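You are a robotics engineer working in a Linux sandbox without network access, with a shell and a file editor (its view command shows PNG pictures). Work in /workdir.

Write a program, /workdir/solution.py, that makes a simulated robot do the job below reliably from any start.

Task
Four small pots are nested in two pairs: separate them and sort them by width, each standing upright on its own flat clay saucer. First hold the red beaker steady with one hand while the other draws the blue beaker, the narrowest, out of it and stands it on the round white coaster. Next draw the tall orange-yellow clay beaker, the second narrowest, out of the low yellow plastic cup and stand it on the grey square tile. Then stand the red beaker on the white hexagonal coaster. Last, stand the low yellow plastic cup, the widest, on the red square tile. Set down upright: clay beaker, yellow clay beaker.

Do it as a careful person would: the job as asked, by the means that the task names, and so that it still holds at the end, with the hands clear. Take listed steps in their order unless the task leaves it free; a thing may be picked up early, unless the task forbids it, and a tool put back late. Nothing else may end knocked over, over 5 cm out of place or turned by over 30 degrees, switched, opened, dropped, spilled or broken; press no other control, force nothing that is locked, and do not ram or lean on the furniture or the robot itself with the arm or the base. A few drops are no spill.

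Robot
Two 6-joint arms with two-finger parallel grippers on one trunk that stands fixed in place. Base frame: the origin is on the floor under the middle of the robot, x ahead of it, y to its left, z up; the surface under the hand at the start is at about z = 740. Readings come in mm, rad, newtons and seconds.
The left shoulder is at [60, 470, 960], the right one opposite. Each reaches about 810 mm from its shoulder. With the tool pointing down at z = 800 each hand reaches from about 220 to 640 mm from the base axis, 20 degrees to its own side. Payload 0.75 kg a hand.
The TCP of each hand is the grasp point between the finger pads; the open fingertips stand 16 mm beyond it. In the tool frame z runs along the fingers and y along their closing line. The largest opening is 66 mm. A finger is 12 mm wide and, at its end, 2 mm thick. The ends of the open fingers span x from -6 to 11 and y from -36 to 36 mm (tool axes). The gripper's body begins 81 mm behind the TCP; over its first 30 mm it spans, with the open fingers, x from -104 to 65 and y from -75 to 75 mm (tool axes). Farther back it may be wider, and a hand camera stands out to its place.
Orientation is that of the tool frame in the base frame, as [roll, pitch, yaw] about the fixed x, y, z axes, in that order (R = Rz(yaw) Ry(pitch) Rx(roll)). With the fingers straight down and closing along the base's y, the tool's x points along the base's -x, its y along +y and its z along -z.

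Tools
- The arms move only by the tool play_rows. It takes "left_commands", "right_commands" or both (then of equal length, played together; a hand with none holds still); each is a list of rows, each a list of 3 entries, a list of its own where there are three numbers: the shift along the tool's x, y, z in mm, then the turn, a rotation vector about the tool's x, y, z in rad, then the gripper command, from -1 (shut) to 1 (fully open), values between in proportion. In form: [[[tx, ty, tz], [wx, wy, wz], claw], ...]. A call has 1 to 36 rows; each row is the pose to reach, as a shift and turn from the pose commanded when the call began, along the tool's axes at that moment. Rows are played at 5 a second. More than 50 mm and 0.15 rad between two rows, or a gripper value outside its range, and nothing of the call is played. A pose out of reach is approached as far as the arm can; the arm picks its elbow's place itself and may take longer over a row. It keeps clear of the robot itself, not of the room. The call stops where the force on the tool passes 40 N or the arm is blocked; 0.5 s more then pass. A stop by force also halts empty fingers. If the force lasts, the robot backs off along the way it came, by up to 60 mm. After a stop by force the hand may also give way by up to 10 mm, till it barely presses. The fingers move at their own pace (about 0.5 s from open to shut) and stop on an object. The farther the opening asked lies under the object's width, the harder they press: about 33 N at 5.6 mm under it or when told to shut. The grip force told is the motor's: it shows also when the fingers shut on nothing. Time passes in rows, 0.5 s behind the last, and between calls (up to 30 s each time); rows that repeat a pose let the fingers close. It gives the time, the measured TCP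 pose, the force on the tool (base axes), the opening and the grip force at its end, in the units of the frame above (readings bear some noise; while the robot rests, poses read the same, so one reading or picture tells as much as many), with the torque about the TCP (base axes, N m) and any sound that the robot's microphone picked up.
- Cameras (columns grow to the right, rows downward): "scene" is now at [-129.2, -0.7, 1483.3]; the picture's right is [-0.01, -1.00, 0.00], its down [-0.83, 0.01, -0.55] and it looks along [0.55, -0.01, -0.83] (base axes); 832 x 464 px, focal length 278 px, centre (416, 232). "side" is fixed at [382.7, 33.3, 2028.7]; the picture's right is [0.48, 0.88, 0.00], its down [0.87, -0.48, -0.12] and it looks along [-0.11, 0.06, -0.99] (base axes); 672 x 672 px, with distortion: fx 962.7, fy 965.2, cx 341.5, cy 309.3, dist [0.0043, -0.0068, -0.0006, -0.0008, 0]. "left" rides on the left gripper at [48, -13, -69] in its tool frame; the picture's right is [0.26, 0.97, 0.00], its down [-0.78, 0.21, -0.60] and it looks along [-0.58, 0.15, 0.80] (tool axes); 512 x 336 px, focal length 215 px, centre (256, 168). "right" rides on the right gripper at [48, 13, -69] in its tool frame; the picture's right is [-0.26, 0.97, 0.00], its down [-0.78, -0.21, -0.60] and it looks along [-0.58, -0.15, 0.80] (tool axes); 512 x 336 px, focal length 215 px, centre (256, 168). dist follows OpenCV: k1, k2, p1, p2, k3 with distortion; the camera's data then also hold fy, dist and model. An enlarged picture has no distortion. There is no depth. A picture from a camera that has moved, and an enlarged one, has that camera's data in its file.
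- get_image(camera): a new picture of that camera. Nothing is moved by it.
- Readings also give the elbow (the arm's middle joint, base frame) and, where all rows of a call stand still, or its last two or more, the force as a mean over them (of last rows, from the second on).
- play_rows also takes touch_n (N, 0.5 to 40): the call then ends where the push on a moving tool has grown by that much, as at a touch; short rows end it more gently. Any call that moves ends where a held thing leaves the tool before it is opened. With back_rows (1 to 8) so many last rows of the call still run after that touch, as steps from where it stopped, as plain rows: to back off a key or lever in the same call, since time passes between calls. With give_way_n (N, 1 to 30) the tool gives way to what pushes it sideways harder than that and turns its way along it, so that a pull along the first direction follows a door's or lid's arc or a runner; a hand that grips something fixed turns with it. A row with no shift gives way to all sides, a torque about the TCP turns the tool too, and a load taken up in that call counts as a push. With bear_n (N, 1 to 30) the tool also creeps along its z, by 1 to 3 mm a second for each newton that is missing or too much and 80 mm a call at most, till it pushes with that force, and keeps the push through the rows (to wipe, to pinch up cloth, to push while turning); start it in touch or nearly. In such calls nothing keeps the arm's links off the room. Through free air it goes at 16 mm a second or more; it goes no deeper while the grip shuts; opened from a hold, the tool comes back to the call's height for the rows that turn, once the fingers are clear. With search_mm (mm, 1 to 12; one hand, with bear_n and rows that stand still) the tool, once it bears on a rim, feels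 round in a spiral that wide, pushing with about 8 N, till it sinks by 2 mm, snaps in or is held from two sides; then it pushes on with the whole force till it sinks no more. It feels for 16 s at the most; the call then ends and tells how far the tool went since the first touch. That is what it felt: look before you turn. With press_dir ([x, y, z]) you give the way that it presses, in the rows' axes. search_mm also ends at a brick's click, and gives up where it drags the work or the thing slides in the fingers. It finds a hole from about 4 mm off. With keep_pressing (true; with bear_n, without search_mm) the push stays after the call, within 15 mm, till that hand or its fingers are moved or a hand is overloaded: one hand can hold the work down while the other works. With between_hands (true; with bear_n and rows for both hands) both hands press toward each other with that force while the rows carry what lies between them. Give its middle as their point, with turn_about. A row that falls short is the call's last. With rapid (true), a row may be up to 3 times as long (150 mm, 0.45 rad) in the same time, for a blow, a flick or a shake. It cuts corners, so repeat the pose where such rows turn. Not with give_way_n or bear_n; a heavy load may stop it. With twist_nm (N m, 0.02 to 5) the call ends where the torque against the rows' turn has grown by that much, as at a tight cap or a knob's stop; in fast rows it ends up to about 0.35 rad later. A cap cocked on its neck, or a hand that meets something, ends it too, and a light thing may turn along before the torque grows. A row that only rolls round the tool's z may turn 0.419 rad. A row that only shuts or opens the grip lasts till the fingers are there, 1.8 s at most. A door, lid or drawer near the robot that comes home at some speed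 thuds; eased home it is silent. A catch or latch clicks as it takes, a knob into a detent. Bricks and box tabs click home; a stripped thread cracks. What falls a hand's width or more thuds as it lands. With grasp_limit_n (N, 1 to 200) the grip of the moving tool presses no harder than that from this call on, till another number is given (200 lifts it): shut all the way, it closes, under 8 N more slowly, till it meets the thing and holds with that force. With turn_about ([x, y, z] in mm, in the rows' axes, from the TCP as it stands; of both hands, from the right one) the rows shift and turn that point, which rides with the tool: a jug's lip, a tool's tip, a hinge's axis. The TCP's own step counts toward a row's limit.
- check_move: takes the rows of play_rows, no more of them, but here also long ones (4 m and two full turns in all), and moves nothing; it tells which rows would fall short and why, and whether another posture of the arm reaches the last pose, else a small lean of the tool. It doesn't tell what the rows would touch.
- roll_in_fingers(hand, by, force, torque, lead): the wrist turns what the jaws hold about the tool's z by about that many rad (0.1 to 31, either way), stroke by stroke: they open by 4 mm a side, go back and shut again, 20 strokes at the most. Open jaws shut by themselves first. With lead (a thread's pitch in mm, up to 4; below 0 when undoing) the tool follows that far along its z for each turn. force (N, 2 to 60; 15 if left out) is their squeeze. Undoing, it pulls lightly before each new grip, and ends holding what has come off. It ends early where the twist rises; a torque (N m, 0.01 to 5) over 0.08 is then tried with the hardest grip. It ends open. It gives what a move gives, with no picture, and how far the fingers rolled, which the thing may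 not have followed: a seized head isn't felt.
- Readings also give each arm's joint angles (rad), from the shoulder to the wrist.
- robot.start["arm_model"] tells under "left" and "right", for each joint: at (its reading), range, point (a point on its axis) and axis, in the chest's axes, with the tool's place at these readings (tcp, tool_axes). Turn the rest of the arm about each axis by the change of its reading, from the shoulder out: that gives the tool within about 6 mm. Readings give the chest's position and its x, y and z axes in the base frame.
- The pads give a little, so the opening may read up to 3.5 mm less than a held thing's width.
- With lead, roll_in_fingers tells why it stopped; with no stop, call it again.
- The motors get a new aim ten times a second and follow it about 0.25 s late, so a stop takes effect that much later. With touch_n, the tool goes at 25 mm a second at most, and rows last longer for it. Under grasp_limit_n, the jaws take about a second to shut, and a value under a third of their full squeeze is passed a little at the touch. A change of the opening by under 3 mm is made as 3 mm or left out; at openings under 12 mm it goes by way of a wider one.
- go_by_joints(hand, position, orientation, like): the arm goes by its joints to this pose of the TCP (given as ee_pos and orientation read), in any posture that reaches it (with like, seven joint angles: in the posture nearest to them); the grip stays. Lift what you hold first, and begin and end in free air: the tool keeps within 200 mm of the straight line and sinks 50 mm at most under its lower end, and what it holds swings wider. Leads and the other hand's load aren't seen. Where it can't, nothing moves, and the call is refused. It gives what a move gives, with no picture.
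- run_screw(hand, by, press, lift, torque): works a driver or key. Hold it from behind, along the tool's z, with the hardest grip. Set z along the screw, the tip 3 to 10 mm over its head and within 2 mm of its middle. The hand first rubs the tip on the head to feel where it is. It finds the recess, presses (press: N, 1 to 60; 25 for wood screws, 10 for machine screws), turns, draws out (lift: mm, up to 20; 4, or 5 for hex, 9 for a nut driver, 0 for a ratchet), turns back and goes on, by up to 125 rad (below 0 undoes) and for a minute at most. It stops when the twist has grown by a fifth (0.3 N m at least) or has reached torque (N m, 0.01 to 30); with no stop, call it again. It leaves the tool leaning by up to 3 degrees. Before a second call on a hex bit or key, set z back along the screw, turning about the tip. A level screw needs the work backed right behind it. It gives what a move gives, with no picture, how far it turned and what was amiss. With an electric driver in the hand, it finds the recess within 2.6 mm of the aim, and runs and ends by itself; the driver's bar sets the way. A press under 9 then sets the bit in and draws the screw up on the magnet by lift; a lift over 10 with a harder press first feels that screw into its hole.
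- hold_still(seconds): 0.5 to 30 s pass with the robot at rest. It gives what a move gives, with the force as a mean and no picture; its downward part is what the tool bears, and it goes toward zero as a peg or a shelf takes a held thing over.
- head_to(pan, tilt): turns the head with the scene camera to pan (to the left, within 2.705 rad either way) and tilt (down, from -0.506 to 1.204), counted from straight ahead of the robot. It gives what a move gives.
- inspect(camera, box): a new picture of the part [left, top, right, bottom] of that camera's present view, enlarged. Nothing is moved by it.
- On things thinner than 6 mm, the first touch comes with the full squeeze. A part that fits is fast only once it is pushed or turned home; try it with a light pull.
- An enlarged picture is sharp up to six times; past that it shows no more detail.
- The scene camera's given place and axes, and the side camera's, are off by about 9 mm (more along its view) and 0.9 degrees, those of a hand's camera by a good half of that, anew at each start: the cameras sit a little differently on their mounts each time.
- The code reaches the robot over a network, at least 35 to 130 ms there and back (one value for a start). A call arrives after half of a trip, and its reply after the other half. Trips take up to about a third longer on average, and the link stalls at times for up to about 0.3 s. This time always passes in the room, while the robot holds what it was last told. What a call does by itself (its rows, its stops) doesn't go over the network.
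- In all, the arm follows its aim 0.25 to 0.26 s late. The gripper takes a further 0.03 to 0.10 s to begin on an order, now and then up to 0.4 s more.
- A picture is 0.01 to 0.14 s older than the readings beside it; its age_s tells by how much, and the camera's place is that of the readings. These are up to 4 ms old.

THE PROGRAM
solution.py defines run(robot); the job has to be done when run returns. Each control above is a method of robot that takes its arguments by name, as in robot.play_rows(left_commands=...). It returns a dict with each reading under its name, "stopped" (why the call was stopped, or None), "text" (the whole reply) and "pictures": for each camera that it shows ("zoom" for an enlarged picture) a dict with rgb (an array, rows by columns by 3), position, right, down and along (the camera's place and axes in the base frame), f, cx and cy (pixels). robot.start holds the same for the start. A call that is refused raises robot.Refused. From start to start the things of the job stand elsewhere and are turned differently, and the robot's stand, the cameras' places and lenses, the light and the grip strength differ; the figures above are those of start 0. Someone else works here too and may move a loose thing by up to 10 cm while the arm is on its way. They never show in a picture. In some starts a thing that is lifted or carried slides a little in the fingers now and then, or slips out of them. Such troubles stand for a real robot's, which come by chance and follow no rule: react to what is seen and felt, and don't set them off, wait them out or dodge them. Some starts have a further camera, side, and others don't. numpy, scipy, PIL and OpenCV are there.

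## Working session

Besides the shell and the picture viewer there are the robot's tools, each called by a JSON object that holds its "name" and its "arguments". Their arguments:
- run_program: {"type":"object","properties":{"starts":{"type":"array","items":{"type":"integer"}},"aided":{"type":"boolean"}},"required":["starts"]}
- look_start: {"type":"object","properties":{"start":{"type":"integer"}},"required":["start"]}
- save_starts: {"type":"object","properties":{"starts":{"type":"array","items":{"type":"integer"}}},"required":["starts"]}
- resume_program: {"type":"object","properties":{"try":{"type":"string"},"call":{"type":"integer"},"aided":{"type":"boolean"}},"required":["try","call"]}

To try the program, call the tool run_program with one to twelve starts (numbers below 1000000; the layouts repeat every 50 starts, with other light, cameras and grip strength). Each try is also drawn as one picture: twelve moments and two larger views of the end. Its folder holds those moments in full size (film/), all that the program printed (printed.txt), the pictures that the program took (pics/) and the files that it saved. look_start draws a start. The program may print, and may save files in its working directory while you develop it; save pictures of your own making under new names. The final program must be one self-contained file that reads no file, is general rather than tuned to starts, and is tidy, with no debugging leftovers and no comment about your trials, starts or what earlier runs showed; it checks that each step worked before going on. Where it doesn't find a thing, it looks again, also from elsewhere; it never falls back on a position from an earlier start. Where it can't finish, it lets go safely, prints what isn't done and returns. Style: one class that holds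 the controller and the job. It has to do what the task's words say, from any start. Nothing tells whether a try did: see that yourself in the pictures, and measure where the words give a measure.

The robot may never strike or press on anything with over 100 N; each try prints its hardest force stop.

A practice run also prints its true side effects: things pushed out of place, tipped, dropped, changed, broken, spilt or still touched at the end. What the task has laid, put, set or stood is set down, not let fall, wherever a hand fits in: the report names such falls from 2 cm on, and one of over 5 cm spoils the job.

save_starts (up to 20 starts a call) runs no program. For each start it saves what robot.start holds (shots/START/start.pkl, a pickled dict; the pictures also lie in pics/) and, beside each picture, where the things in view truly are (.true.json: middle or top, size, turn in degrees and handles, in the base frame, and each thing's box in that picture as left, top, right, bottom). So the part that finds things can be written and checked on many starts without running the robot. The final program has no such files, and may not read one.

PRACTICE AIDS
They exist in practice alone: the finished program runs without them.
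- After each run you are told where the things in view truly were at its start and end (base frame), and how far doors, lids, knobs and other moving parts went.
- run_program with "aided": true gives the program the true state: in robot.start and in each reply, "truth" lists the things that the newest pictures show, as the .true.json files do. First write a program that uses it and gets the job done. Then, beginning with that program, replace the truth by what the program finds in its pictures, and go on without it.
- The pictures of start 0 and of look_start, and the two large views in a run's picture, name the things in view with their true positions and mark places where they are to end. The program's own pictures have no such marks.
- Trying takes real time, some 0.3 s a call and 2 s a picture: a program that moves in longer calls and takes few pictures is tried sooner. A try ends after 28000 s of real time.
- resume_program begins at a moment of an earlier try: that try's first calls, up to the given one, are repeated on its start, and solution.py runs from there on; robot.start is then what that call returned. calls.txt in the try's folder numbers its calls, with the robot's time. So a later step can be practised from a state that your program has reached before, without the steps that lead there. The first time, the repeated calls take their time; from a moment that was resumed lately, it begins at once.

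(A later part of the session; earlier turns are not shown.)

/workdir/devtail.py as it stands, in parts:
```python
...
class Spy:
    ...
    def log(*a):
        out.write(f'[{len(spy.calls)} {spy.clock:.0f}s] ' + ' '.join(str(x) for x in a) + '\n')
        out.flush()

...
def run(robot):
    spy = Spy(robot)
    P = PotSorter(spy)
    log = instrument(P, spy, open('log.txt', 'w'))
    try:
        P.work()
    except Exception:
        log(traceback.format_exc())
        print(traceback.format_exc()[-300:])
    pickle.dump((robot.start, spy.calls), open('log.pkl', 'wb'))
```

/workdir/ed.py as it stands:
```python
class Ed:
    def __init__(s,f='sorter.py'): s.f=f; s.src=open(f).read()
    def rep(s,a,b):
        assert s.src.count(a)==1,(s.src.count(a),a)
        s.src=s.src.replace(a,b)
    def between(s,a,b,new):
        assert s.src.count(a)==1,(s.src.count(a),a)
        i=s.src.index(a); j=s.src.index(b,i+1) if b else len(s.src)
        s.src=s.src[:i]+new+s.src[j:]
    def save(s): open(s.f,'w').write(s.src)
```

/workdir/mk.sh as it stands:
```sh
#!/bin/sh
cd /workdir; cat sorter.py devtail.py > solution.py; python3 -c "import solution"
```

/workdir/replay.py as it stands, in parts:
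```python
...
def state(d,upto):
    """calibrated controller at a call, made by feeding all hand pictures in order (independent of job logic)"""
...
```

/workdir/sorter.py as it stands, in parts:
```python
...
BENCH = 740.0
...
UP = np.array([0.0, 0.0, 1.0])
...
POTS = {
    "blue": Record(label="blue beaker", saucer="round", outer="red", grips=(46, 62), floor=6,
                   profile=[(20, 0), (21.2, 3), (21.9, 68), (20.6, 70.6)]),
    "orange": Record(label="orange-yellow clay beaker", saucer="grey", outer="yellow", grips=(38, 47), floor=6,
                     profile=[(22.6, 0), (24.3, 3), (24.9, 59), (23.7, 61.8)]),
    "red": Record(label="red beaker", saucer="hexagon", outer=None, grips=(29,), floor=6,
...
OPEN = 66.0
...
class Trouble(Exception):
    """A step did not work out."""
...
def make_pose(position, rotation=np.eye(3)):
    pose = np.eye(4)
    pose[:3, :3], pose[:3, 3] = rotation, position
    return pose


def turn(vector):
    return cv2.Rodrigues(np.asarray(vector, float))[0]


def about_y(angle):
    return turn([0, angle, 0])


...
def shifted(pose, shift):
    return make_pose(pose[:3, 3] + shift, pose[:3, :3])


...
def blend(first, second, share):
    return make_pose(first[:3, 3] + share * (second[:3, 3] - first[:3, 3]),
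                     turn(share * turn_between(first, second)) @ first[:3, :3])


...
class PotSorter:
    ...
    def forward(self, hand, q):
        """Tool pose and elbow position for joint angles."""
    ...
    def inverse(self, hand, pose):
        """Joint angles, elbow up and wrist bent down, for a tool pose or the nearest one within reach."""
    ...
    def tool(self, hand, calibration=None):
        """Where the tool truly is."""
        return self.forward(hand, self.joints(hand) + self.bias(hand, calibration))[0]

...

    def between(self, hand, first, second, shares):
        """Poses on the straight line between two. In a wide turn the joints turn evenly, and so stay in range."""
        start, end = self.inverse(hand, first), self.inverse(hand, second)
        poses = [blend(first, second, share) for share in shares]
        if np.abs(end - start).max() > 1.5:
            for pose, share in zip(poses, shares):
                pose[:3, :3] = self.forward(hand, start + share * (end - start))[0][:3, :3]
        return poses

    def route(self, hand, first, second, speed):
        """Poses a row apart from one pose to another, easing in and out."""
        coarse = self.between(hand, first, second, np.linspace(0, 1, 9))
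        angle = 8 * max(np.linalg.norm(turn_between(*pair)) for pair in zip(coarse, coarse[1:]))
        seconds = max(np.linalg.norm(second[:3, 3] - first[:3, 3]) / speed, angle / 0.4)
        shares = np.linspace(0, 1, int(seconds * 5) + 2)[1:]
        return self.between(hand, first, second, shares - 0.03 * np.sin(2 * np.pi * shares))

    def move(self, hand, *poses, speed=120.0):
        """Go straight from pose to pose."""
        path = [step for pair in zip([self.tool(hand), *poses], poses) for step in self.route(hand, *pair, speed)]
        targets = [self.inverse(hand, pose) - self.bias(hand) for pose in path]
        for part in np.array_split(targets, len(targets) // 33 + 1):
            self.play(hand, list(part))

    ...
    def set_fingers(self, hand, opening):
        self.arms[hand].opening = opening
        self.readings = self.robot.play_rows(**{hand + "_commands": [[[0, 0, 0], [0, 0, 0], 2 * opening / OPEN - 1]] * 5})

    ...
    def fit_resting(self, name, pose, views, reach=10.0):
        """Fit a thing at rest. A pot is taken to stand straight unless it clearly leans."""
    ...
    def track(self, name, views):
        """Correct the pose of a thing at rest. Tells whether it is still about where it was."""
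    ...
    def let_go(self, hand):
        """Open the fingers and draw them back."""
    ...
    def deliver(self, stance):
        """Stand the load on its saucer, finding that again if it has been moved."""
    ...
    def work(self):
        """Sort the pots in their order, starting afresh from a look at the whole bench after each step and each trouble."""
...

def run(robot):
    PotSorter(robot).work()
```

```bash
        saucer = POTS[name].saucer
        for _ in range(3):
            if self.set_down(stance, saucer):
                return
            del self.poses[saucer]
            self.bench = self.bench_view()
            self.search(self.bench)
            if saucer not in self.poses:
                break
            stance = self.best_stance(hand, [self.goal(name)])
        raise Trouble(f"the {SAUCERS[saucer].label} is no longer where it was")

    def advance(self, name):
        """Bring a pot to its saucer or, where that can't be done yet, make it possible."""
        if self.poses[name][2, 2] < 0.999:
            self.examine(name)
        direct = self.plan(name, self.goal(name))
        plan = direct or self.detour(name)
        if plan.hold:
            self.grasp(POTS[plan.name].outer, plan.hold)
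            self.move(plan.hold.hand, shifted(self.tool(plan.hold.hand), -4 * UP))
        self.grasp(plan.name, plan.take)
        self.lift(plan.take.hand, plan.name)
        if direct:
            self.deliver(plan.leave)
        else:
            self.set_down(plan.leave, None)

    def clear_hands(self, plainly=False):
        """Get both hands empty and out of the way. A load goes to a free place or, plainly, straight down."""
        for hand in sorted(SIDE, key=lambda hand: -self.tool(hand)[2, 3]):
            arm = self.arms[hand]
            if arm.load and not self.holds(hand, arm.load):
                self.poses.pop(arm.load, None)
            elif arm.load and plainly:
                bottom = place(self.tool(hand) @ arm.grip, surface(arm.load))[:, 2].min()
                self.move(hand, shifted(self.tool(hand), UP * (BENCH + 3 - bottom)), speed=30)
            elif arm.load:
                self.set_down(self.best_stance(hand, self.free_spots()), None)
            if arm.opening < OPEN or arm.reaching:
                self.let_go(hand)
            self.park(hand)

    def work(self):
        """Sort the pots in their order, starting afresh from a look at the whole bench after each step and each trouble."""
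        troubles = 0
        for _ in range(ROUNDS):
            try:
                self.clear_hands(plainly=troubles >= 3)
                if not self.calibrated:
                    self.calibrate()
                self.survey()
                unsorted = [name for name in POTS if not self.is_sorted(name)]
                if not unsorted:
                    return
                self.advance(unsorted[0])
                troubles = 0
            except (Trouble, self.robot.Refused) as trouble:
                print(trouble)
                troubles += 1
                if troubles == PATIENCE:
                    break
        self.give_up()

    def give_up(self):
        for _ in range(3):
            try:
                self.clear_hands(plainly=True)
                break
            except (Trouble, self.robot.Refused):
                for hand in SIDE:
                    self.set_fingers(hand, OPEN)
        for name, pot in POTS.items():
            if not self.is_sorted(name):
                print(f"Not done: the {pot.label} is not known to stand on the {SAUCERS[pot.saucer].label}.")


''')
e.rep('''        self.arms[hand].load = None
        tool = self.tool(hand)
        if tool[2, 3] < BENCH + 100:
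            self.move(hand, tool @ make_pose(-STANDOFF * UP), speed=60)
''','''        self.arms[hand].load = None
        tool = self.tool(hand)
        if tool[2, 3] < BENCH + 100 and self.arms[hand].reaching:
            self.move(hand, tool @ make_pose(-STANDOFF * UP), speed=60)
        self.arms[hand].reaching = False
''')
e.rep('''            if arm.opening < OPEN or arm.reaching:
                self.let_go(hand)
''','''            self.let_go(hand)
''')
e.rep('''opening=OPEN, load=None, grip=None)''','''opening=OPEN, load=None, grip=None, reaching=False)''')
e.rep('''        self.confirm(hand, name)
        for stage in (standoff, entry, tool):
''','''        self.confirm(hand, name)
        self.arms[hand].reaching = True
        for stage in (standoff, entry, tool):
''')
e.rep('''LIFT = 62.0
''','''LIFT = 62.0
ROUNDS = 24                                     # looks at the whole bench, each with one step of the job
PATIENCE = 6                                    # troubles in a row at which the job is given up
''')
e.save()
d=Ed('devtail.py')
d.rep("('grasp', 'lift', 'set_down', 'let_go', 'recover', 'survey', 'calibrate')","('grasp', 'lift', 'set_down', 'examine', 'detour', 'give_up', 'survey', 'calibrate')")
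d.rep("    import builtins\n","""    wrap('hollowness', after=lambda r, n, p, v: log('  hollow', n, round(r, 3), p[:3, 2].round(2)))
    wrap('adopt', before=lambda n, r, v: last.update(r=r), after=lambda _, n, r, v: len(v) > 1 and np.abs(r.nudge * v[0].doubt).max() > 1 and log('  nudge', (r.nudge * v[0].doubt).round(1)))
    wrap('fit_resting', after=lambda r, n, *a, **k: last.update(r=r))
    import builtins
""")
d.save()
EOF
python3 edit5.py && ./mk.sh && python3 - <<'EOF'
import re
s=open('/workdir/t10.py').read().replace("P.plan(n,P.goal(n),n=='blue')","P.plan(n,P.goal(n))").replace("body(p.hold.tool))","body(p.hold.tool,55))")
open('/workdir/t10.py','w').write(s)
EOF
python3 t10.py 0 10
```

```text
0 [320. 189.] 13.3 l h-90 t40 c1.3 q79/35 > l h-90 t40 c1.1 q53/53 H r h90 t58 c5.8 q82/24 x5.0 | 1.2 r h130 t20 c0.5 q23/57 > r h120 t20 c0.6 q28/47 | 3.8 l h-10 t10 c1.5 q-13/30 > l h0 t10 c1.8 q-9/50 | 3.8 l h-130 t20 c2.4 q23/56 > l h-120 t20 c1.3 q28/45 3.2
1 [370. 190.] 15.2 l h-130 t40 c0.9 q43/66 > l h-50 t40 c2.8 q75/23 H r h50 t58 c5.8 q-73/17 x4.2 | 1.3 r h110 t30 c0.5 q37/49 > r h90 t30 c0.7 q42/41 | 1.8 l h-110 t20 c0.9 q31/40 > l h-120 t20 c0.7 q24/56 | 7.3 r h90 t40 c2.8 q67/29 > r h50 t40 c4.0 q5/21 2.5
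2 [370.  90.] 11.5 l h-70 t40 c2.6 q86/16 > l h-80 t40 c1.1 q65/39 H r h110 t58 c3.0 q74/52 x4.6 | 1.2 r h110 t20 c0.5 q26/46 > r h100 t20 c0.6 q30/40 | 2.7 l h-100 t30 c1.2 q46/36 > l h-80 t30 c1.4 q32/36 | 5.6 r h-10 t20 c3.4 q-28/42 > r h10 t20 c2.0 q-16/43 3.6
3 [320. 139.] 14.6 r h100 t50 c1.2 q61/36 > r h70 t50 c3.2 q26/24 H l h-80 t58 c3.7 q128/50 x3.5 | 2.2 r h30 t10 c1.0 q-7/45 > r h20 t10 c0.7 q-3/36 | 4.6 l h-20 t10 c1.6 q-10/34 > l h-20 t10 c2.5 q-5/58 | 4.0 r h120 t30 c2.2 q43/45 > r h110 t30 c1.8 q34/49 3.7
4 [270. 140.] 17.5 l h-80 t40 c3.2 q109/22 > l h-50 t40 c4.0 q106/20 H r h100 t58 c5.3 q96/32 x4.5 | 1.8 r h120 t20 c0.7 q27/42 > r h110 t20 c1.0 q29/43 | 4.4 l h-110 t20 c1.7 q36/31 > l h-60 t20 c2.1 q10/28 | 4.0 r h120 t30 c2.6 q48/39 > r h110 t30 c1.4 q41/42 3.1
5 [320. 189.] 15.9 l h-90 t40 c1.3 q79/35 > l h-50 t40 c3.3 q96/23 H r h90 t58 c5.8 q82/24 x5.0 | 1.4 r h130 t20 c0.5 q23/57 > r h120 t20 c0.8 q29/41 | 3.6 l h-10 t10 c1.5 q-13/30 > l h0 t10 c1.6 q-10/47 | 4.0 l h-130 t20 c2.3 q23/56 > l h-110 t20 c1.4 q28/40 3.1
6 [370. 189.] 12.3 l h-130 t40 c0.9 q43/66 > l h-120 t40 c1.0 q41/67 H r h50 t58 c5.7 q-74/17 x4.5 | 1.2 r h120 t20 c0.4 q22/58 > r h110 t20 c0.7 q26/45 | 3.7 l h0 t20 c2.1 q-33/28 > l h-10 t20 c1.5 q-15/38 | 3.5 l h-120 t30 c2.2 q35/55 > l h-120 t30 c1.3 q39/52 2.6
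7 [370.  89.] 12.1 l h-70 t40 c2.7 q86/16 > l h-60 t40 c1.2 q68/30 H r h110 t58 c2.9 q74/52 x5.1 | 2.4 r h20 t20 c1.2 q-21/32 > r h20 t20 c1.1 q-8/41 | 1.8 l h-120 t30 c1.0 q40/50 > l h-120 t30 c0.8 q34/58 | 5.5 r h100 t40 c2.5 q68/39 > r h80 t40 c2.8 q37/37 3.0
8 [370. 190.] 15.0 l h-130 t40 c1.0 q43/66 > l h-50 t40 c2.6 q78/31 H r h50 t58 c5.8 q-73/17 x4.2 | 1.5 r h120 t20 c0.5 q22/59 > r h110 t20 c0.9 q26/50 | 4.4 l h0 t20 c1.8 q-33/28 > l h10 t20 c2.5 q-26/29 | 4.2 l h-110 t30 c2.2 q37/47 > l h-80 t30 c1.8 q40/30 2.5
9 [370. 139.] 14.0 l h-90 t40 c1.0 q70/35 > l h-50 t40 c2.4 q67/25 H r h90 t58 c5.2 q87/29 x5.0 | 1.1 r h120 t20 c0.4 q24/54 > r h110 t20 c0.5 q28/45 | 1.6 l h-110 t20 c0.8 q29/42 > l h-110 t20 c0.6 q24/54 | 4.6 r h30 t10 c2.7 q-6/44 > r h30 t10 c1.4 q-2/54 2.8
```

```bash
cd /workdir && cat > edit6.py <<'EOF'
from ed import Ed
e=Ed()
e.between('    def let_go(self','    def deliver(','''    def let_go(self, hand):
        """Open the fingers and raise them clear of the pot."""
        if self.arms[hand].opening < OPEN:
            self.set_fingers(hand, OPEN)
        self.arms[hand].load = None
        if self.tool(hand)[2, 3] < BENCH + 90:
            self.move(hand, shifted(self.tool(hand), 45 * UP), speed=60)

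''')
e.rep(', reaching=False)',')')
e.rep('''        self.arms[hand].reaching = True
''','')
e.save()
EOF
python3 edit6.py && ./mk.sh && cat > t17.py <<'EOF'
from replay import *
import time
for d,k,names in (('008_start1',36,['red','blue']),('008_start3',169,['red'])):
    t0=time.time(); P=state(d,k); V=P.views[-2:]; print(d,time.time()-t0,[v.doubt for v in V],{n:p[:3,3].round().tolist() for n,p in P.poses.items()})
    for n in names:
        r=P.fit_resting(n,P.poses[n],V); print(n,r.shown,r.support,r.nudge*V[0].doubt,r.pose[:3,3],r.pose[2,2]); print(P.track(n,V))
EOF
python3 t17.py
```

```text
008_start1 7.760629892349243 [4.0, 0.0] {'orange': [366.0, -6.0, 744.0], 'yellow': [365.0, -5.0, 740.0], 'red': [367.0, 193.0, 740.0], 'blue': [368.0, 193.0, 746.0], 'round': [515.0, 280.0, 740.0], 'hexagon': [408.0, 86.0, 740.0], 'tile': [510.0, 33.0, 740.0], 'grey': [443.0, -165.0, 740.0]}
red 1.2395833333333333 0.957983193277311 [-3.2   3.81  4.41] [366.8  191.63 740.  ] 1.0
True
blue 0.7916666666666666 0.8421052631578947 [ 0.84 -1.19  1.  ] [368.07 191.68 746.  ] 1.0
True
008_start3 17.13058876991272 [4.0, 0.0] {'red': [329.0, 140.0, 740.0], 'yellow': [326.0, -61.0, 740.0], 'round': [437.0, 156.0, 740.0], 'grey': [443.0, -260.0, 740.0], 'hexagon': [467.0, 54.0, 740.0], 'tile': [349.0, 58.0, 740.0], 'blue': [433.0, 155.0, 747.0], 'orange': [440.0, -261.0, 747.0]}
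red 0.96875 0.8924731182795699 [-0.53  0.27  1.93] [329.33 140.49 740.  ] 1.0
True
```

{"name": "run_program", "arguments": {"starts": [1,2,3,4,5,6], "aided": true}}

```text
start 1: the program ran to its end; ended at 318 s after 234 calls; force stops 0; side effects: none; picture: runs/009_start1/film.png
truly, at the start (base frame, mm): red clay beaker middle [369.0, 190.0, 767.0], turned -90.0 degrees; blue clay beaker middle [370.0, 190.0, 781.0], turned -90.0 degrees; round clay coaster middle [519.0, 280.0, 743.0], turned -113.0 degrees; yellow clay beaker middle [370.0, -10.0, 775.0], turned -90.0 degrees; damp clay tile middle [450.0, -170.0, 743.0], turned -152.0 degrees; hexagonal clay coaster middle [412.0, 82.0, 743.0], turned -76.0 degrees; yellow slip cup middle [370.0, -10.0, 756.0], turned -90.0 degrees; red clay ornament middle [516.0, 30.0, 743.0], turned 48.0 degrees; dry clay vase middle [605.0, 30.0, 780.0], turned -90.0 degrees; wheel speed dial middle [645.0, 330.0, 794.0], turned to 0.0 degrees (shut 0.0, open 120.0); lump of soft clay middle [620.0, -215.0, 766.0]; ware board middle [645.0, 105.0, 744.0], turned -90.0 degrees; damp clay cup middle [690.0, 185.0, 774.0], turned -90.0 degrees; canvas board middle [645.0, -220.0, 746.0], turned -90.0 degrees; damp clay bowl middle [692.0, 100.0, 762.0], turned -90.0 degrees; wheel head middle [750.0, 330.0, 838.0], turned to 0.0 degrees (shut 0.0, open 180.0)
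truly, at the end (base frame, mm): red clay beaker middle [412.0, 82.0, 773.0], turned -100.0 degrees; blue clay beaker middle [518.0, 280.0, 782.0], turned -11.0 degrees; round clay coaster middle [519.0, 280.0, 743.0], turned -113.0 degrees; yellow clay beaker middle [451.0, -170.0, 778.0], turned -114.0 degrees; damp clay tile middle [450.0, -170.0, 743.0], turned -152.0 degrees; hexagonal clay coaster middle [412.0, 82.0, 743.0], turned -76.0 degrees; yellow slip cup middle [518.0, 32.0, 763.0], turned -139.0 degrees; red clay ornament middle [516.0, 30.0, 743.0], turned 48.0 degrees; kitchen scale tare button middle [584.0, 485.0, 759.0], slid to -0.0 (shut 0.0, open 2.0); wheel speed dial middle [645.0, 330.0, 794.0], turned to 0.0 degrees (shut 0.0, open 120.0); sanding sponge middle [643.0, -577.0, 753.0]; lump of soft clay middle [620.0, -215.0, 766.0]; kitchen scale middle [670.0, 540.0, 749.0], turned -90.0 degrees; canvas board middle [645.0, -220.0, 746.0], turned -90.0 degrees
truly, parts that move: wheel speed dial turns from 0 (shut) to 120 (open) degrees: 0 at the start, 0 to 0 on the way, 0 at the end; wheel head turns from 0 (shut) to 180 (open) degrees: 0 at the start, 0 to 0 on the way, 0 at the end; kitchen scale tare button slides from 0 (shut) to 2 (open) mm: -0 at the start, -0 to -0 on the way, -0 at the end; top drawer slides from 0 (shut) to 304 (open) mm: 0 at the start, 0 to 0 on the way, 0 at the end

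start 2: the program ran to its end; ended at 318 s after 242 calls; force stops 0; side effects: none; picture: runs/009_start2/film.png
truly, at the start (base frame, mm): red clay beaker middle [369.0, 90.0, 767.0], turned -90.0 degrees; blue clay beaker middle [370.0, 90.0, 781.0], turned -90.0 degrees; round clay coaster middle [447.0, 228.0, 743.0], turned 39.0 degrees; yellow clay beaker middle [370.0, -110.0, 775.0], turned -90.0 degrees; damp clay tile middle [380.0, -214.0, 743.0], turned 159.0 degrees; hexagonal clay coaster middle [455.0, 36.0, 743.0], turned 69.0 degrees; yellow slip cup middle [370.0, -110.0, 756.0], turned -90.0 degrees; red clay ornament middle [506.0, -105.0, 743.0], turned -171.0 degrees; wheel speed dial middle [645.0, 230.0, 794.0], turned to 0.0 degrees (shut 0.0, open 120.0); dry clay vase middle [605.0, -70.0, 780.0], turned -90.0 degrees; ware board middle [645.0, 5.0, 744.0], turned -90.0 degrees; damp clay cup middle [690.0, 85.0, 774.0], turned -90.0 degrees; damp clay bowl middle [692.0, 0.0, 762.0], turned -90.0 degrees; kitchen scale tare button middle [584.0, 385.0, 759.0], slid to -0.0 (shut 0.0, open 2.0); wheel head middle [750.0, 230.0, 838.0], turned to 0.0 degrees (shut 0.0, open 180.0); mini pottery wheel middle [720.0, 230.0, 787.0], turned -90.0 degrees
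truly, at the end (base frame, mm): red clay beaker middle [455.0, 38.0, 773.0], turned -71.0 degrees; blue clay beaker middle [447.0, 228.0, 782.0], turned -101.0 degrees; round clay coaster middle [447.0, 228.0, 743.0], turned 39.0 degrees; yellow clay beaker middle [379.0, -213.0, 778.0], turned -100.0 degrees; damp clay tile middle [380.0, -214.0, 743.0], turned 159.0 degrees; hexagonal clay coaster middle [455.0, 36.0, 743.0], turned 69.0 degrees; yellow slip cup middle [509.0, -105.0, 763.0], turned -62.0 degrees; red clay ornament middle [506.0, -105.0, 743.0], turned -171.0 degrees; kitchen scale tare button middle [584.0, 385.0, 759.0], slid to -0.0 (shut 0.0, open 2.0); lump of soft clay middle [620.0, -315.0, 766.0]; canvas board middle [645.0, -320.0, 746.0], turned -90.0 degrees; kitchen scale middle [670.0, 440.0, 749.0], turned -90.0 degrees; wheel speed dial middle [645.0, 230.0, 794.0], turned to 0.0 degrees (shut 0.0, open 120.0)
truly, parts that move: wheel speed dial turns from 0 (shut) to 120 (open) degrees: 0 at the start, 0 to 0 on the way, 0 at the end; kitchen scale tare button slides from 0 (shut) to 2 (open) mm: -0 at the start, -0 to -0 on the way, -0 at the end; wheel head turns from 0 (shut) to 180 (open) degrees: 0 at the start, 0 to 0 on the way, 0 at the end; top drawer slides from 0 (shut) to 304 (open) mm: 0 at the start, 0 to 0 on the way, 0 at the end

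start 3: the program ran to its end; ended at 347 s after 258 calls; force stops 0; side effects: none; picture: runs/009_start3/film.png
truly, at the start (base frame, mm): red clay beaker middle [319.0, 140.0, 767.0], turned -90.0 degrees; blue clay beaker middle [320.0, 139.0, 781.0], turned -90.0 degrees; round clay coaster middle [431.0, 159.0, 743.0], turned -73.0 degrees; yellow clay beaker middle [320.0, -60.0, 775.0], turned -90.0 degrees; damp clay tile middle [438.0, -262.0, 743.0], turned -132.0 degrees; hexagonal clay coaster middle [462.0, 56.0, 743.0], turned -95.0 degrees; yellow slip cup middle [320.0, -60.0, 756.0], turned -90.0 degrees; red clay ornament middle [342.0, 60.0, 743.0], turned 174.0 degrees; dry clay vase middle [555.0, -20.0, 780.0], turned -90.0 degrees; wheel speed dial middle [595.0, 280.0, 794.0], turned to 0.0 degrees (shut 0.0, open 120.0); ware board middle [595.0, 55.0, 744.0], turned -90.0 degrees; damp clay cup middle [640.0, 135.0, 774.0], turned -90.0 degrees; lump of soft clay middle [570.0, -266.0, 766.0]; damp clay bowl middle [642.0, 50.0, 762.0], turned -90.0 degrees; canvas board middle [595.0, -270.0, 746.0], turned -90.0 degrees; wheel head middle [700.0, 280.0, 838.0], turned to 0.0 degrees (shut 0.0, open 180.0)
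truly, at the end (base frame, mm): red clay beaker middle [458.0, 55.0, 773.0], turned -99.0 degrees; blue clay beaker middle [425.0, 160.0, 782.0], turned -120.0 degrees; round clay coaster middle [431.0, 159.0, 743.0], turned -73.0 degrees; yellow clay beaker middle [436.0, -262.0, 778.0], turned -101.0 degrees; damp clay tile middle [438.0, -262.0, 743.0], turned -132.0 degrees; hexagonal clay coaster middle [462.0, 56.0, 743.0], turned -95.0 degrees; yellow slip cup middle [342.0, 62.0, 763.0], turned -100.0 degrees; red clay ornament middle [342.0, 60.0, 743.0], turned 174.0 degrees; kitchen scale tare button middle [534.0, 435.0, 759.0], slid to -0.0 (shut 0.0, open 2.0); wheel speed dial middle [595.0, 280.0, 794.0], turned to 0.0 degrees (shut 0.0, open 120.0); lump of soft clay middle [570.0, -266.0, 766.0]; kitchen scale middle [620.0, 490.0, 749.0], turned -90.0 degrees; canvas board middle [595.0, -270.0, 746.0], turned -90.0 degrees; sanding sponge middle [592.0, -628.0, 753.0]; clay roller middle [655.0, -270.0, 765.0], turned -90.0 degrees; wheel head middle [700.0, 280.0, 838.0], turned to 0.0 degrees (shut 0.0, open 180.0)
truly, parts that move: wheel speed dial turns from 0 (shut) to 120 (open) degrees: 0 at the start, 0 to 0 on the way, 0 at the end; wheel head turns from 0 (shut) to 180 (open) degrees: 0 at the start, 0 to 0 on the way, 0 at the end; kitchen scale tare button slides from 0 (shut) to 2 (open) mm: -0 at the start, -0 to -0 on the way, -0 at the end; top drawer slides from 0 (shut) to 304 (open) mm: 0 at the start, 0 to 0 on the way, 0 at the end

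start 4: the program ran to its end; ended at 329 s after 244 calls; force stops 0; side effects: none; picture: runs/009_start4/film.png
truly, at the start (base frame, mm): red clay beaker middle [269.0, 140.0, 767.0], turned -90.0 degrees; blue clay beaker middle [270.0, 140.0, 781.0], turned -90.0 degrees; round clay coaster middle [421.0, 276.0, 743.0], turned 11.0 degrees; yellow clay beaker middle [270.0, -60.0, 775.0], turned -90.0 degrees; damp clay tile middle [369.0, -212.0, 743.0], turned -172.0 degrees; hexagonal clay coaster middle [398.0, 96.0, 743.0], turned -82.0 degrees; yellow slip cup middle [270.0, -60.0, 756.0], turned -90.0 degrees; red clay ornament middle [345.0, -27.0, 743.0], turned 94.0 degrees; dry clay vase middle [505.0, -20.0, 780.0], turned -90.0 degrees; wheel speed dial middle [545.0, 280.0, 794.0], turned to 0.0 degrees (shut 0.0, open 120.0); lump of soft clay middle [520.0, -265.0, 766.0]; damp clay cup middle [590.0, 135.0, 774.0], turned -90.0 degrees; ware board middle [545.0, 55.0, 744.0], turned -90.0 degrees; unpainted clay star middle [598.0, -26.0, 752.0], turned -90.0 degrees; damp clay bowl middle [592.0, 50.0, 762.0], turned -90.0 degrees; canvas board middle [545.0, -270.0, 746.0], turned -90.0 degrees
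truly, at the end (base frame, mm): red clay beaker middle [398.0, 96.0, 773.0], turned -39.0 degrees; blue clay beaker middle [422.0, 277.0, 782.0], turned 0.0 degrees; round clay coaster middle [421.0, 276.0, 743.0], turned 11.0 degrees; yellow clay beaker middle [370.0, -212.0, 778.0], turned -100.0 degrees; damp clay tile middle [369.0, -212.0, 743.0], turned -172.0 degrees; hexagonal clay coaster middle [398.0, 96.0, 743.0], turned -82.0 degrees; yellow slip cup middle [346.0, -26.0, 763.0], turned -97.0 degrees; red clay ornament middle [345.0, -27.0, 743.0], turned 94.0 degrees; kitchen scale tare button middle [484.0, 435.0, 759.0], slid to -0.0 (shut 0.0, open 2.0); wheel speed dial middle [545.0, 280.0, 794.0], turned to 0.0 degrees (shut 0.0, open 120.0); lump of soft clay middle [520.0, -265.0, 766.0]; kitchen scale middle [570.0, 490.0, 749.0], turned -90.0 degrees; canvas board middle [545.0, -270.0, 746.0], turned -90.0 degrees; sanding sponge middle [543.0, -627.0, 753.0]; wheel head middle [650.0, 280.0, 838.0], turned to 0.0 degrees (shut 0.0, open 180.0); mini pottery wheel middle [620.0, 280.0, 787.0], turned -90.0 degrees
truly, parts that move: wheel speed dial turns from 0 (shut) to 120 (open) degrees: 0 at the start, 0 to 0 on the way, 0 at the end; wheel head turns from 0 (shut) to 180 (open) degrees: 0 at the start, 0 to 0 on the way, 0 at the end; kitchen scale tare button slides from 0 (shut) to 2 (open) mm: -0 at the start, -0 to -0 on the way, -0 at the end

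start 5: the program ran to its end; ended at 353 s after 265 calls; force stops 0; side effects: none; picture: runs/009_start5/film.png
truly, at the start (base frame, mm): red clay beaker middle [319.0, 190.0, 767.0], turned -90.0 degrees; blue clay beaker middle [320.0, 189.0, 781.0], turned -90.0 degrees; round clay coaster middle [444.0, 300.0, 743.0], turned 90.0 degrees; yellow clay beaker middle [320.0, -10.0, 775.0], turned -90.0 degrees; damp clay tile middle [278.0, -112.0, 743.0], turned -52.0 degrees; hexagonal clay coaster middle [434.0, 141.0, 743.0], turned -164.0 degrees; yellow slip cup middle [320.0, -10.0, 756.0], turned -90.0 degrees; red clay ornament middle [333.0, 90.0, 743.0], turned -139.0 degrees; dry clay vase middle [555.0, 30.0, 780.0], turned -90.0 degrees; lump of soft clay middle [570.0, -216.0, 766.0]; wheel speed dial middle [595.0, 330.0, 794.0], turned to 0.0 degrees (shut 0.0, open 120.0); kitchen scale tare button middle [534.0, 485.0, 759.0], slid to -0.0 (shut 0.0, open 2.0); canvas board middle [595.0, -220.0, 746.0], turned -90.0 degrees; ware board middle [595.0, 105.0, 744.0], turned -90.0 degrees; unpainted clay star middle [648.0, 24.0, 752.0], turned -90.0 degrees; wheel head middle [700.0, 330.0, 838.0], turned to 0.0 degrees (shut 0.0, open 180.0)
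truly, at the end (base frame, mm): red clay beaker middle [431.0, 140.0, 773.0], turned -110.0 degrees; blue clay beaker middle [443.0, 300.0, 782.0], turned -47.0 degrees; round clay coaster middle [444.0, 300.0, 743.0], turned 90.0 degrees; yellow clay beaker middle [278.0, -110.0, 778.0], turned -106.0 degrees; damp clay tile middle [278.0, -112.0, 743.0], turned -52.0 degrees; hexagonal clay coaster middle [434.0, 141.0, 743.0], turned -164.0 degrees; yellow slip cup middle [334.0, 88.0, 763.0], turned -65.0 degrees; red clay ornament middle [333.0, 90.0, 743.0], turned -139.0 degrees; kitchen scale tare button middle [534.0, 485.0, 759.0], slid to -0.0 (shut 0.0, open 2.0); wheel speed dial middle [595.0, 330.0, 794.0], turned to 0.0 degrees (shut 0.0, open 120.0); sanding sponge middle [592.0, -578.0, 753.0]; kitchen scale middle [620.0, 540.0, 749.0], turned -90.0 degrees; lump of soft clay middle [570.0, -216.0, 766.0]; wheel head middle [700.0, 330.0, 838.0], turned to 0.0 degrees (shut 0.0, open 180.0); mini pottery wheel middle [670.0, 330.0, 787.0], turned -90.0 degrees; canvas board middle [595.0, -220.0, 746.0], turned -90.0 degrees
truly, parts that move: wheel speed dial turns from 0 (shut) to 120 (open) degrees: 0 at the start, 0 to 0 on the way, 0 at the end; kitchen scale tare button slides from 0 (shut) to 2 (open) mm: -0 at the start, -0 to -0 on the way, -0 at the end; wheel head turns from 0 (shut) to 180 (open) degrees: 0 at the start, 0 to 0 on the way, 0 at the end; top drawer slides from 0 (shut) to 304 (open) mm: 0 at the start, 0 to 0 on the way, 0 at the end

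start 6: the program ran to its end; ended at 324 s after 247 calls; force stops 0; side effects: none; picture: runs/009_start6/film.png
truly, at the start (base frame, mm): red clay beaker middle [369.0, 190.0, 767.0], turned -90.0 degrees; blue clay beaker middle [370.0, 189.0, 781.0], turned -90.0 degrees; round clay coaster middle [402.0, 291.0, 743.0], turned -76.0 degrees; yellow clay beaker middle [370.0, -10.0, 775.0], turned -90.0 degrees; damp clay tile middle [353.0, -94.0, 743.0], turned -86.0 degrees; hexagonal clay coaster middle [517.0, 160.0, 743.0], turned -90.0 degrees; yellow slip cup middle [370.0, -10.0, 756.0], turned -90.0 degrees; red clay ornament middle [387.0, 109.0, 743.0], turned -98.0 degrees; wheel speed dial middle [645.0, 330.0, 794.0], turned to 0.0 degrees (shut 0.0, open 120.0); kitchen scale tare button middle [584.0, 485.0, 759.0], slid to -0.0 (shut 0.0, open 2.0); dry clay vase middle [605.0, 30.0, 780.0], turned -90.0 degrees; wheel head middle [750.0, 330.0, 838.0], turned to 0.0 degrees (shut 0.0, open 180.0); lump of soft clay middle [620.0, -216.0, 766.0]; mini pottery wheel middle [720.0, 330.0, 787.0], turned -90.0 degrees; ware board middle [645.0, 105.0, 744.0], turned -90.0 degrees; kitchen scale middle [670.0, 540.0, 749.0], turned -90.0 degrees
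truly, at the end (base frame, mm): red clay beaker middle [516.0, 159.0, 773.0], turned -100.0 degrees; blue clay beaker middle [401.0, 291.0, 782.0], turned -82.0 degrees; round clay coaster middle [403.0, 291.0, 743.0], turned -76.0 degrees; yellow clay beaker middle [353.0, -94.0, 778.0], turned -102.0 degrees; damp clay tile middle [353.0, -94.0, 743.0], turned -86.0 degrees; hexagonal clay coaster middle [517.0, 160.0, 743.0], turned -90.0 degrees; yellow slip cup middle [388.0, 107.0, 763.0], turned -90.0 degrees; red clay ornament middle [387.0, 109.0, 743.0], turned -98.0 degrees; kitchen scale tare button middle [584.0, 485.0, 759.0], slid to -0.0 (shut 0.0, open 2.0); wheel speed dial middle [645.0, 330.0, 794.0], turned to 0.0 degrees (shut 0.0, open 120.0); sanding sponge middle [642.0, -578.0, 753.0]; lump of soft clay middle [620.0, -216.0, 766.0]; kitchen scale middle [670.0, 540.0, 749.0], turned -90.0 degrees; canvas board middle [645.0, -220.0, 746.0], turned -90.0 degrees
truly, parts that move: wheel speed dial turns from 0 (shut) to 120 (open) degrees: 0 at the start, 0 to 0 on the way, 0 at the end; kitchen scale tare button slides from 0 (shut) to 2 (open) mm: -0 at the start, -0 to -0 on the way, -0 at the end; wheel head turns from 0 (shut) to 180 (open) degrees: 0 at the start, 0 to 0 on the way, 0 at the end; top drawer slides from 0 (shut) to 304 (open) mm: 0 at the start, 0 to 0 on the way, 0 at the end
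```

```bash
cd /workdir; python3 summ.py 009; grep -E "load|PRINT|PLAN" runs/009_start2/log.txt | cut -c1-150
```

```text
009_start1 234 off 1 1 0 3 nomatch 6 sup [0.75 0.76] settle6 1
009_start2 242 off 0 1 2 3 nomatch 3 sup [0.71 0.73] settle6 0
009_start3 258 off 6 2 4 2 nomatch 3 sup [0.71 0.73] settle6 1
009_start4 244 off 1 1 0 1 nomatch 10 sup [0.73 0.75] settle6 1
      71:blue tilt 28
009_start5 265 off 1 2 3 2 nomatch 2 sup [0.67 0.73] settle6 2
009_start6 247 off 2 0 1 2 nomatch 5 sup [0.71 0.77] settle6 1
[30 59s] PLAN blue 11.3 left h-70 t40 c2.4 > left h-80 t40 c1.1 right h110 t58 c3.1
[68 110s]   load blue shown 0.08 sup 1.00 err [ 3.  -0.   0.2] tilt 0.1/0 in hand [42.7  0.5 52.5] foot z 746.9
[71 113s]   load blue shown 0.71 sup 1.00 err [ 3.3 -0.2 -2.7] tilt 1.7/0 in hand [44.   0.9 53.9] foot z 801.0
[74 117s]   load blue shown 1.25 sup 0.94 err [ 1.4  0.6 -0.4] tilt 1.7/2 in hand [43.8  0.9 53.8] foot z 773.3
[81 125s]   load blue shown 1.14 sup 0.92 err [ 1.8 -0.3 -0.7] tilt 0.7/1 in hand [43.6  0.9 54.4] foot z 754.0
[84 127s]   load blue shown 1.18 sup 0.92 err [ 1.8  0.3 -0.6] tilt 0.4/1 in hand [43.5  0.9 54.3] foot z 752.1
[87 129s]   load blue shown 1.27 sup 0.96 err [ 1.8  0.3 -1.1] tilt 0.5/1 in hand [43.7  1.1 54.1] foot z 746.6
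[98 152s] PLAN orange 1.1 right h110 t20 c0.4 > right h100 t20 c0.6 
[118 177s]   load orange shown 0.57 sup 0.93 err [ 3.5  3.7 -2.1] tilt 1.6/0 in hand [18.5  0.1 53.1] foot z 742.0
[121 180s]   load orange shown 1.39 sup 0.83 err [ 4.1  3.7 -3.3] tilt 2.6/1 in hand [18.3  0.5 53.5] foot z 778.8
[124 184s]   load orange shown 1.09 sup 0.78 err [ 4.   3.4 -2.8] tilt 1.4/2 in hand [17.4  0.2 53.5] foot z 769.3
[128 187s]   load orange shown 1.08 sup 0.81 err [ 4.2  2.7 -2.9] tilt 2.3/2 in hand [18.7 -0.3 52.9] foot z 757.3
[131 190s]   load orange shown 1.16 sup 0.85 err [ 3.8  2.9 -2.7] tilt 0.8/1 in hand [18.7 -0.8 52.7] foot z 751.4
[134 192s]   load orange shown 1.11 sup 0.81 err [ 3.9  2.9 -2.1] tilt 0.3/0 in hand [18.6 -0.8 52.8] foot z 745.0
[141 202s] PLAN red 2.8 left h-100 t30 c1.3 > left h-80 t30 c1.4 
[161 225s]   load red shown 1.33 sup 0.98 err [ 2.5  0.3 -0.7] tilt 1.1/0 in hand [18.6  0.1 33.2] foot z 739.8
[164 228s]   load red shown 1.26 sup 0.98 err [ 2.9  1.  -0.8] tilt 1.7/0 in hand [18.5 -0.1 33.1] foot z 759.7
[167 231s]   load red shown 1.19 sup 0.99 err [ 3.1  0.8 -2.6] tilt 2.2/0 in hand [18.3 -0.8 30.2] foot z 766.0
[173 237s]   load red shown 1.10 sup 0.98 err [ 2.6  1.5 -2.2] tilt 1.7/2 in hand [18.4 -1.  29.9] foot z 757.3
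[176 239s]   load red shown 1.24 sup 0.97 err [ 3.4  1.9 -1.6] tilt 0.9/3 in hand [18.4 -0.9 30. ] foot z 750.9
[179 242s]   load red shown 1.28 sup 0.97 err [ 3.3  1.9 -1.9] tilt 0.4/2 in hand [18.3 -0.8 29.9] foot z 746.6
[187 253s] PLAN yellow 5.7 right h-30 t20 c3.4 > right h-10 t20 c2.1 
[213 284s]   load yellow shown 0.98 sup 1.00 err [ 3.   2.7 -0. ] tilt 1.7/0 in hand [10.2  0.3 28. ] foot z 740.7
[216 287s]   load yellow shown 0.86 sup 1.00 err [ 2.2  3.2 -0.2] tilt 2.5/1 in hand [10.4  0.3 27.8] foot z 759.5
[219 291s]   load yellow shown 1.07 sup 0.96 err [0.2 3.4 0.6] tilt 1.0/4 in hand [ 8.2  0.1 26.4] foot z 767.4
[224 296s]   load yellow shown 1.09 sup 0.98 err [1.1 3.2 0.2] tilt 0.9/3 in hand [ 8.   0.2 26.5] foot z 756.0
[231 303s]   load yellow shown 1.08 sup 0.97 err [1.  2.7 0.5] tilt 0.2/2 in hand [ 7.9  0.2 26.7] foot z 751.3
[234 305s]   load yellow shown 1.08 sup 0.94 err [0.7 2.8 0.5] tilt 0.8/3 in hand [ 7.7  0.2 26.7] foot z 748.2
```

```bash
cd /workdir && awk '/LIFT left blue|LIFT right blue/,/SURVEY/' runs/009_start4/log.txt | cut -c1-160; echo; awk '/LIFT left blue|LIFT right blue/,/PLAN/' runs/009_start3/log.txt | cut -c1-160
```

```text
[65 108s] LIFT left blue
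[66 108s]   view left False [0. 0. 0.]
[67 108s]   load blue shown 0.12 sup 1.00 err [-2.6  0.2 -0.2] tilt 0.4/0 in hand [43.6  0.3 53.6] foot z 746.5
[68 111s]   move left [268. 144. 877.] off [-1.   1.2 -4.1] 0.8 F [0.0, -1.6, -1.6]
[69 111s]   view left True [ 0.1  2.  -2.1]
[70 111s]   load blue shown 0.90 sup 0.93 err [-2.6 -0.2 -2.2] tilt 1.6/1 in hand [41.9 -0.3 56.5] foot z 800.5
[70 111s] SET_DOWN round
[72 122s]   move left [413. 273. 839.] off [-1.1  0.2  0.1] 0.3 F [0.7, -0.3, -1.5]
[73 122s]   view left True [-0.2  1.   0.2]
[74 122s]   load blue shown 0.66 sup 0.87 err [-5.5  1.6 -1.6] tilt 1.2/2 in hand [42.   0.2 56.9] foot z 769.1
[74 122s]   track round True shown 0.94 sup 0.99 err [-4.9  0.4  0.5] tilt 0.0/0
[75 124s]   move left [412. 275. 826.] off [ 2.2 -1.2  1.4] 0.5 F [5.4, -5.7, -2.3]
[77 127s]   settle left 2 off(tool) [-0.2  0.2  0.2]
[78 127s]   view left True [-0.3  0.2 -0. ]
[79 127s]   load blue shown 0.46 sup 0.91 err [-4.6  0.9 -0.2] tilt 0.6/1 in hand [43.1 -0.8 55.3] foot z 755.5
[79 127s]   track round True shown 0.92 sup 1.00 err [-4.8  0.7  0.5] tilt 0.0/0
[80 128s]   move left [414. 276. 821.] off [ 1.1 -0.1  1.7] 0.6 F [1.0, -2.5, 0.3]
[82 131s]   settle left 2 off(tool) [-1.1  0.2 -0.3]
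[83 131s]   view left True [ 0.3 -0.   0.7]
[84 131s]   load blue shown 0.47 sup 0.93 err [-5.3  0.5  0. ] tilt 0.3/2 in hand [43.5 -1.1 54.8] foot z 752.7
[84 131s]   track round True shown 0.78 sup 0.97 err [-5.4  0.9  0.5] tilt 0.0/0
[85 133s]   move left [414. 277. 814.] off [-0.4 -0.2  3.5] 0.4 F [-4.1, 5.6, 1.3]
[86 133s]   view left True [0.1 0.2 0. ]
[87 133s]   load blue shown 0.47 sup 0.96 err [-5.3  0.2 -0.3] tilt 0.3/1 in hand [43.3 -0.7 55.2] foot z 747.4
[88 136s]   fingers left 66.0 66.1 0.1
[89 138s]   move left [413. 277. 863.] off [-0.2  0.3 -6.5] 0.6 F [4.5, -4.3, -3.2]
[90 144s]   move left [333. 429. 997.] off [-0.3 -0.6  0. ] 0.4 F [0.0, 1.5, -3.0]
[91 145s]   fingers right 66.0 66.1 0.0
[92 147s]   move right [266. 139. 821.] off [-2.  -2.  -6.4] 0.7 F [-1.7, -2.3, -2.2]
[94 157s]   move right [ 333. -429.  997.] off [-3.4 -1.6 -0.2] 0.7 F [2.1, -1.1, -1.2]
[94 157s] SURVEY

[82 135s] LIFT right blue
[83 135s]   view right False [0. 0. 0.]
[84 135s]   load blue shown 0.12 sup 1.00 err [10.7 -3.9 -0.7] tilt 0.3/1 in hand [51.2  1.3 49. ] foot z 746.0
[85 139s]   move right [335. 131. 878.] off [-0.8 -0.2 -6.9] 0.5 F [2.9, 4.1, -2.2]
[86 139s]   view right True [-1.3  0.5  0.1]
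[87 139s]   load blue shown 0.43 sup 0.93 err [11.7 -2.9 -3.1] tilt 0.4/0 in hand [52.1 -0.8 50.8] foot z 798.6
[87 139s] SET_DOWN round
[88 143s]   move right [436. 150. 842.] off [-1.6  0.5  1.5] 0.1 F [-0.6, 0.0, -0.9]
[89 143s]   view right True [-1.4  1.1  1.3]
[90 143s]   load blue shown 0.90 sup 0.87 err [10.7 -2.8 -2.9] tilt 2.0/1 in hand [51.2 -2.5 52.1] foot z 771.8
[90 143s]   track round True shown 0.30 sup 1.00 err [ 8.6 -3.1  0.5] tilt 0.0/0
[91 145s]   move right [437. 151. 828.] off [ 2.7  0.5 -2.4] 0.3 F [11.6, 16.6, -3.9]
[97 153s]   settle right 6 off(tool) [-0.8 -1.6  1.1]
[98 153s]   view right True [ 0.  -0.5  0.1]
[99 153s]   load blue shown 0.84 sup 0.86 err [12.4 -2.4 -4.1] tilt 0.2/2 in hand [50.5 -3.6 53.4] foot z 754.6
[99 153s]   track round True shown 0.36 sup 1.00 err [ 8.3 -2.5  0.5] tilt 0.0/0
[100 155s]   move right [436. 150. 824.] off [-0.9 -1.2 -2.9] 0.4 F [2.3, 2.9, -3.7]
[101 157s]   settle right 1 off(tool) [0.7 0.5 1.1]
[102 157s]   view right True [ 0.4 -0.2  0.2]
[103 157s]   load blue shown 0.85 sup 0.84 err [12.4 -2.5 -4.7] tilt 0.8/2 in hand [50.4 -3.7 53.6] foot z 750.0
[103 157s]   track round True shown 0.38 sup 1.00 err [ 8.1 -2.1  0.5] tilt 0.0/0
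[104 159s]   move right [436. 150. 817.] off [0.6 1.3 0.1] 0.3 F [-5.0, -4.7, -1.7]
[105 159s]   view right True [-0.8  0.1 -0.7]
[106 159s]   load blue shown 0.82 sup 0.87 err [12.1 -2.4 -4.3] tilt 0.3/2 in hand [50.3 -4.  53.9] foot z 743.4
[107 161s]   fingers right 66.0 66.0 0.0
[108 163s]   move right [436. 152. 862.] off [ 2.  -0.7  2. ] 0.7 F [12.1, 16.7, -0.9]
[109 170s]   move right [ 333. -429.  997.] off [ 1.7 -1.7 -5.3] 0.9 F [6.1, 2.1, -1.3]
[110 172s]   fingers left 66.0 65.8 0.0
[111 174s]   move left [331. 141. 820.] off [-0.7  2.2 -6.9] 0.9 F [-0.3, -0.9, -2.2]
[113 185s]   move left [333. 429. 997.] off [-0.9  0.2 -2.9] 0.9 F [2.8, -1.4, -2.8]
[113 185s] SURVEY
[117 185s] update 
      orange [329. -59. 744.] err [ 9.   1.  -0.1] tilt 0.0/0 
      red [331. 137. 740.] err [10.5 -2.  -0.5] tilt 0.0/0 
      blue [434. 157. 747.] err [ 9.3 -2.8  0.3] tilt 0.0/0 
      yellow [330. -59. 740.] err [9.7 1.2 0.3] tilt 0.0/0 
      round [439. 157. 740.] err [ 8.3 -2.3  0.5] tilt 0.0/0 
      hexagon [470.  55. 740.] err [ 7.7 -1.1  0.5] tilt 0.0/0 
      grey [ 445. -258.  740.] err [7.  3.7 0.5] tilt 0.0/0 
      tile [352.  59. 740.] err [10.  -0.8  0.5] tilt 0.0/0
[117 185s] PLAN orange 2.1 right h30 t10 c0.9 > right h20 t10 c0.7 
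```

```bash
cd /workdir && grep PLAN runs/009_start4/log.txt; cat > edit7.py <<'EOF'
from ed import Ed
e=Ed()
e.between('    def between(self','    def route(','''    def between(self, hand, first, second, shares):
        """Poses on the straight line between two. Where the shortest turn would jerk a joint, all turn evenly instead."""
        start, end = self.inverse(hand, first), self.inverse(hand, second)
        poses = [blend(first, second, share) for share in shares]
        if np.abs(end - start).max() > 1.5:
            shortest = [self.inverse(hand, blend(first, second, share)) for share in np.linspace(0, 1, 9)]
            if np.abs(np.diff(shortest, axis=0)).max() > 0.7:
                for pose, share in zip(poses, shares):
                    pose[:3, :3] = self.forward(hand, start + share * (end - start))[0][:3, :3]
        return poses

''')
e.save()
d=Ed('devtail.py')
d.rep('''    try:
        P.work()''','''    if FAULT:
        inject(P, log)
    try:
        P.work()''')
d.rep('''def run(robot):
    spy''','''FAULT = ''


def inject(P, log):
    """dev only: rehearse the recovery by letting a pot go in mid-carry"""
    rng = np.random.default_rng(int(abs(sum(P.readings['left_ee_pos']) * 10)) + len(FAULT))
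    carry, todo = P.carry, {n for n in POTS if n in FAULT}

    def faulty(hand, tool):
        arm = P.arms[hand]
        if arm.load not in todo:
            return carry(hand, tool)
        todo.remove(arm.load)
        start = P.tool(hand)
        p = blend(start, shifted(tool, UP * (start[2, 3] - tool[2, 3])), rng.uniform(0.15, 0.7))
        if 'tip' in FAULT:
            p = shifted(p, UP * 15) @ make_pose(0, about_y(rng.choice([-0.6, 0.0, 0.3])) @ turn([rng.choice([-0.6, 0.6]), 0, 0]))
        P.move(hand, shifted(start, UP * 15), p)
        P.set_fingers(hand, OPEN)
        P.set_fingers(hand, 0)
        log('FAULT drop', arm.load)
        raise Trouble('dropped on purpose')
    P.carry = faulty


def run(robot):
    spy''')
d.save()
EOF
python3 edit7.py && cat > mk.sh <<'EOF'
#!/bin/sh
cd /workdir; cat sorter.py devtail.py | sed "s/^FAULT = ''/FAULT = '$1'/" > solution.py; python3 -c "import solution; print('built', repr(solution.FAULT))"
EOF
./mk.sh "blue orange tip"
```

```text
[30 58s] PLAN blue 18.6 left h-80 t40 c3.6 > left h10 t40 c2.4 right h100 t58 c5.8
[98 157s] PLAN orange 1.9 right h120 t20 c0.7 > right h110 t20 c1.0 
[143 210s] PLAN red 4.5 left h-110 t20 c1.7 > left h-60 t20 c2.1 
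[190 265s] PLAN yellow 4.2 right h120 t30 c2.6 > right h110 t30 c1.5 
built 'blue orange tip'
```

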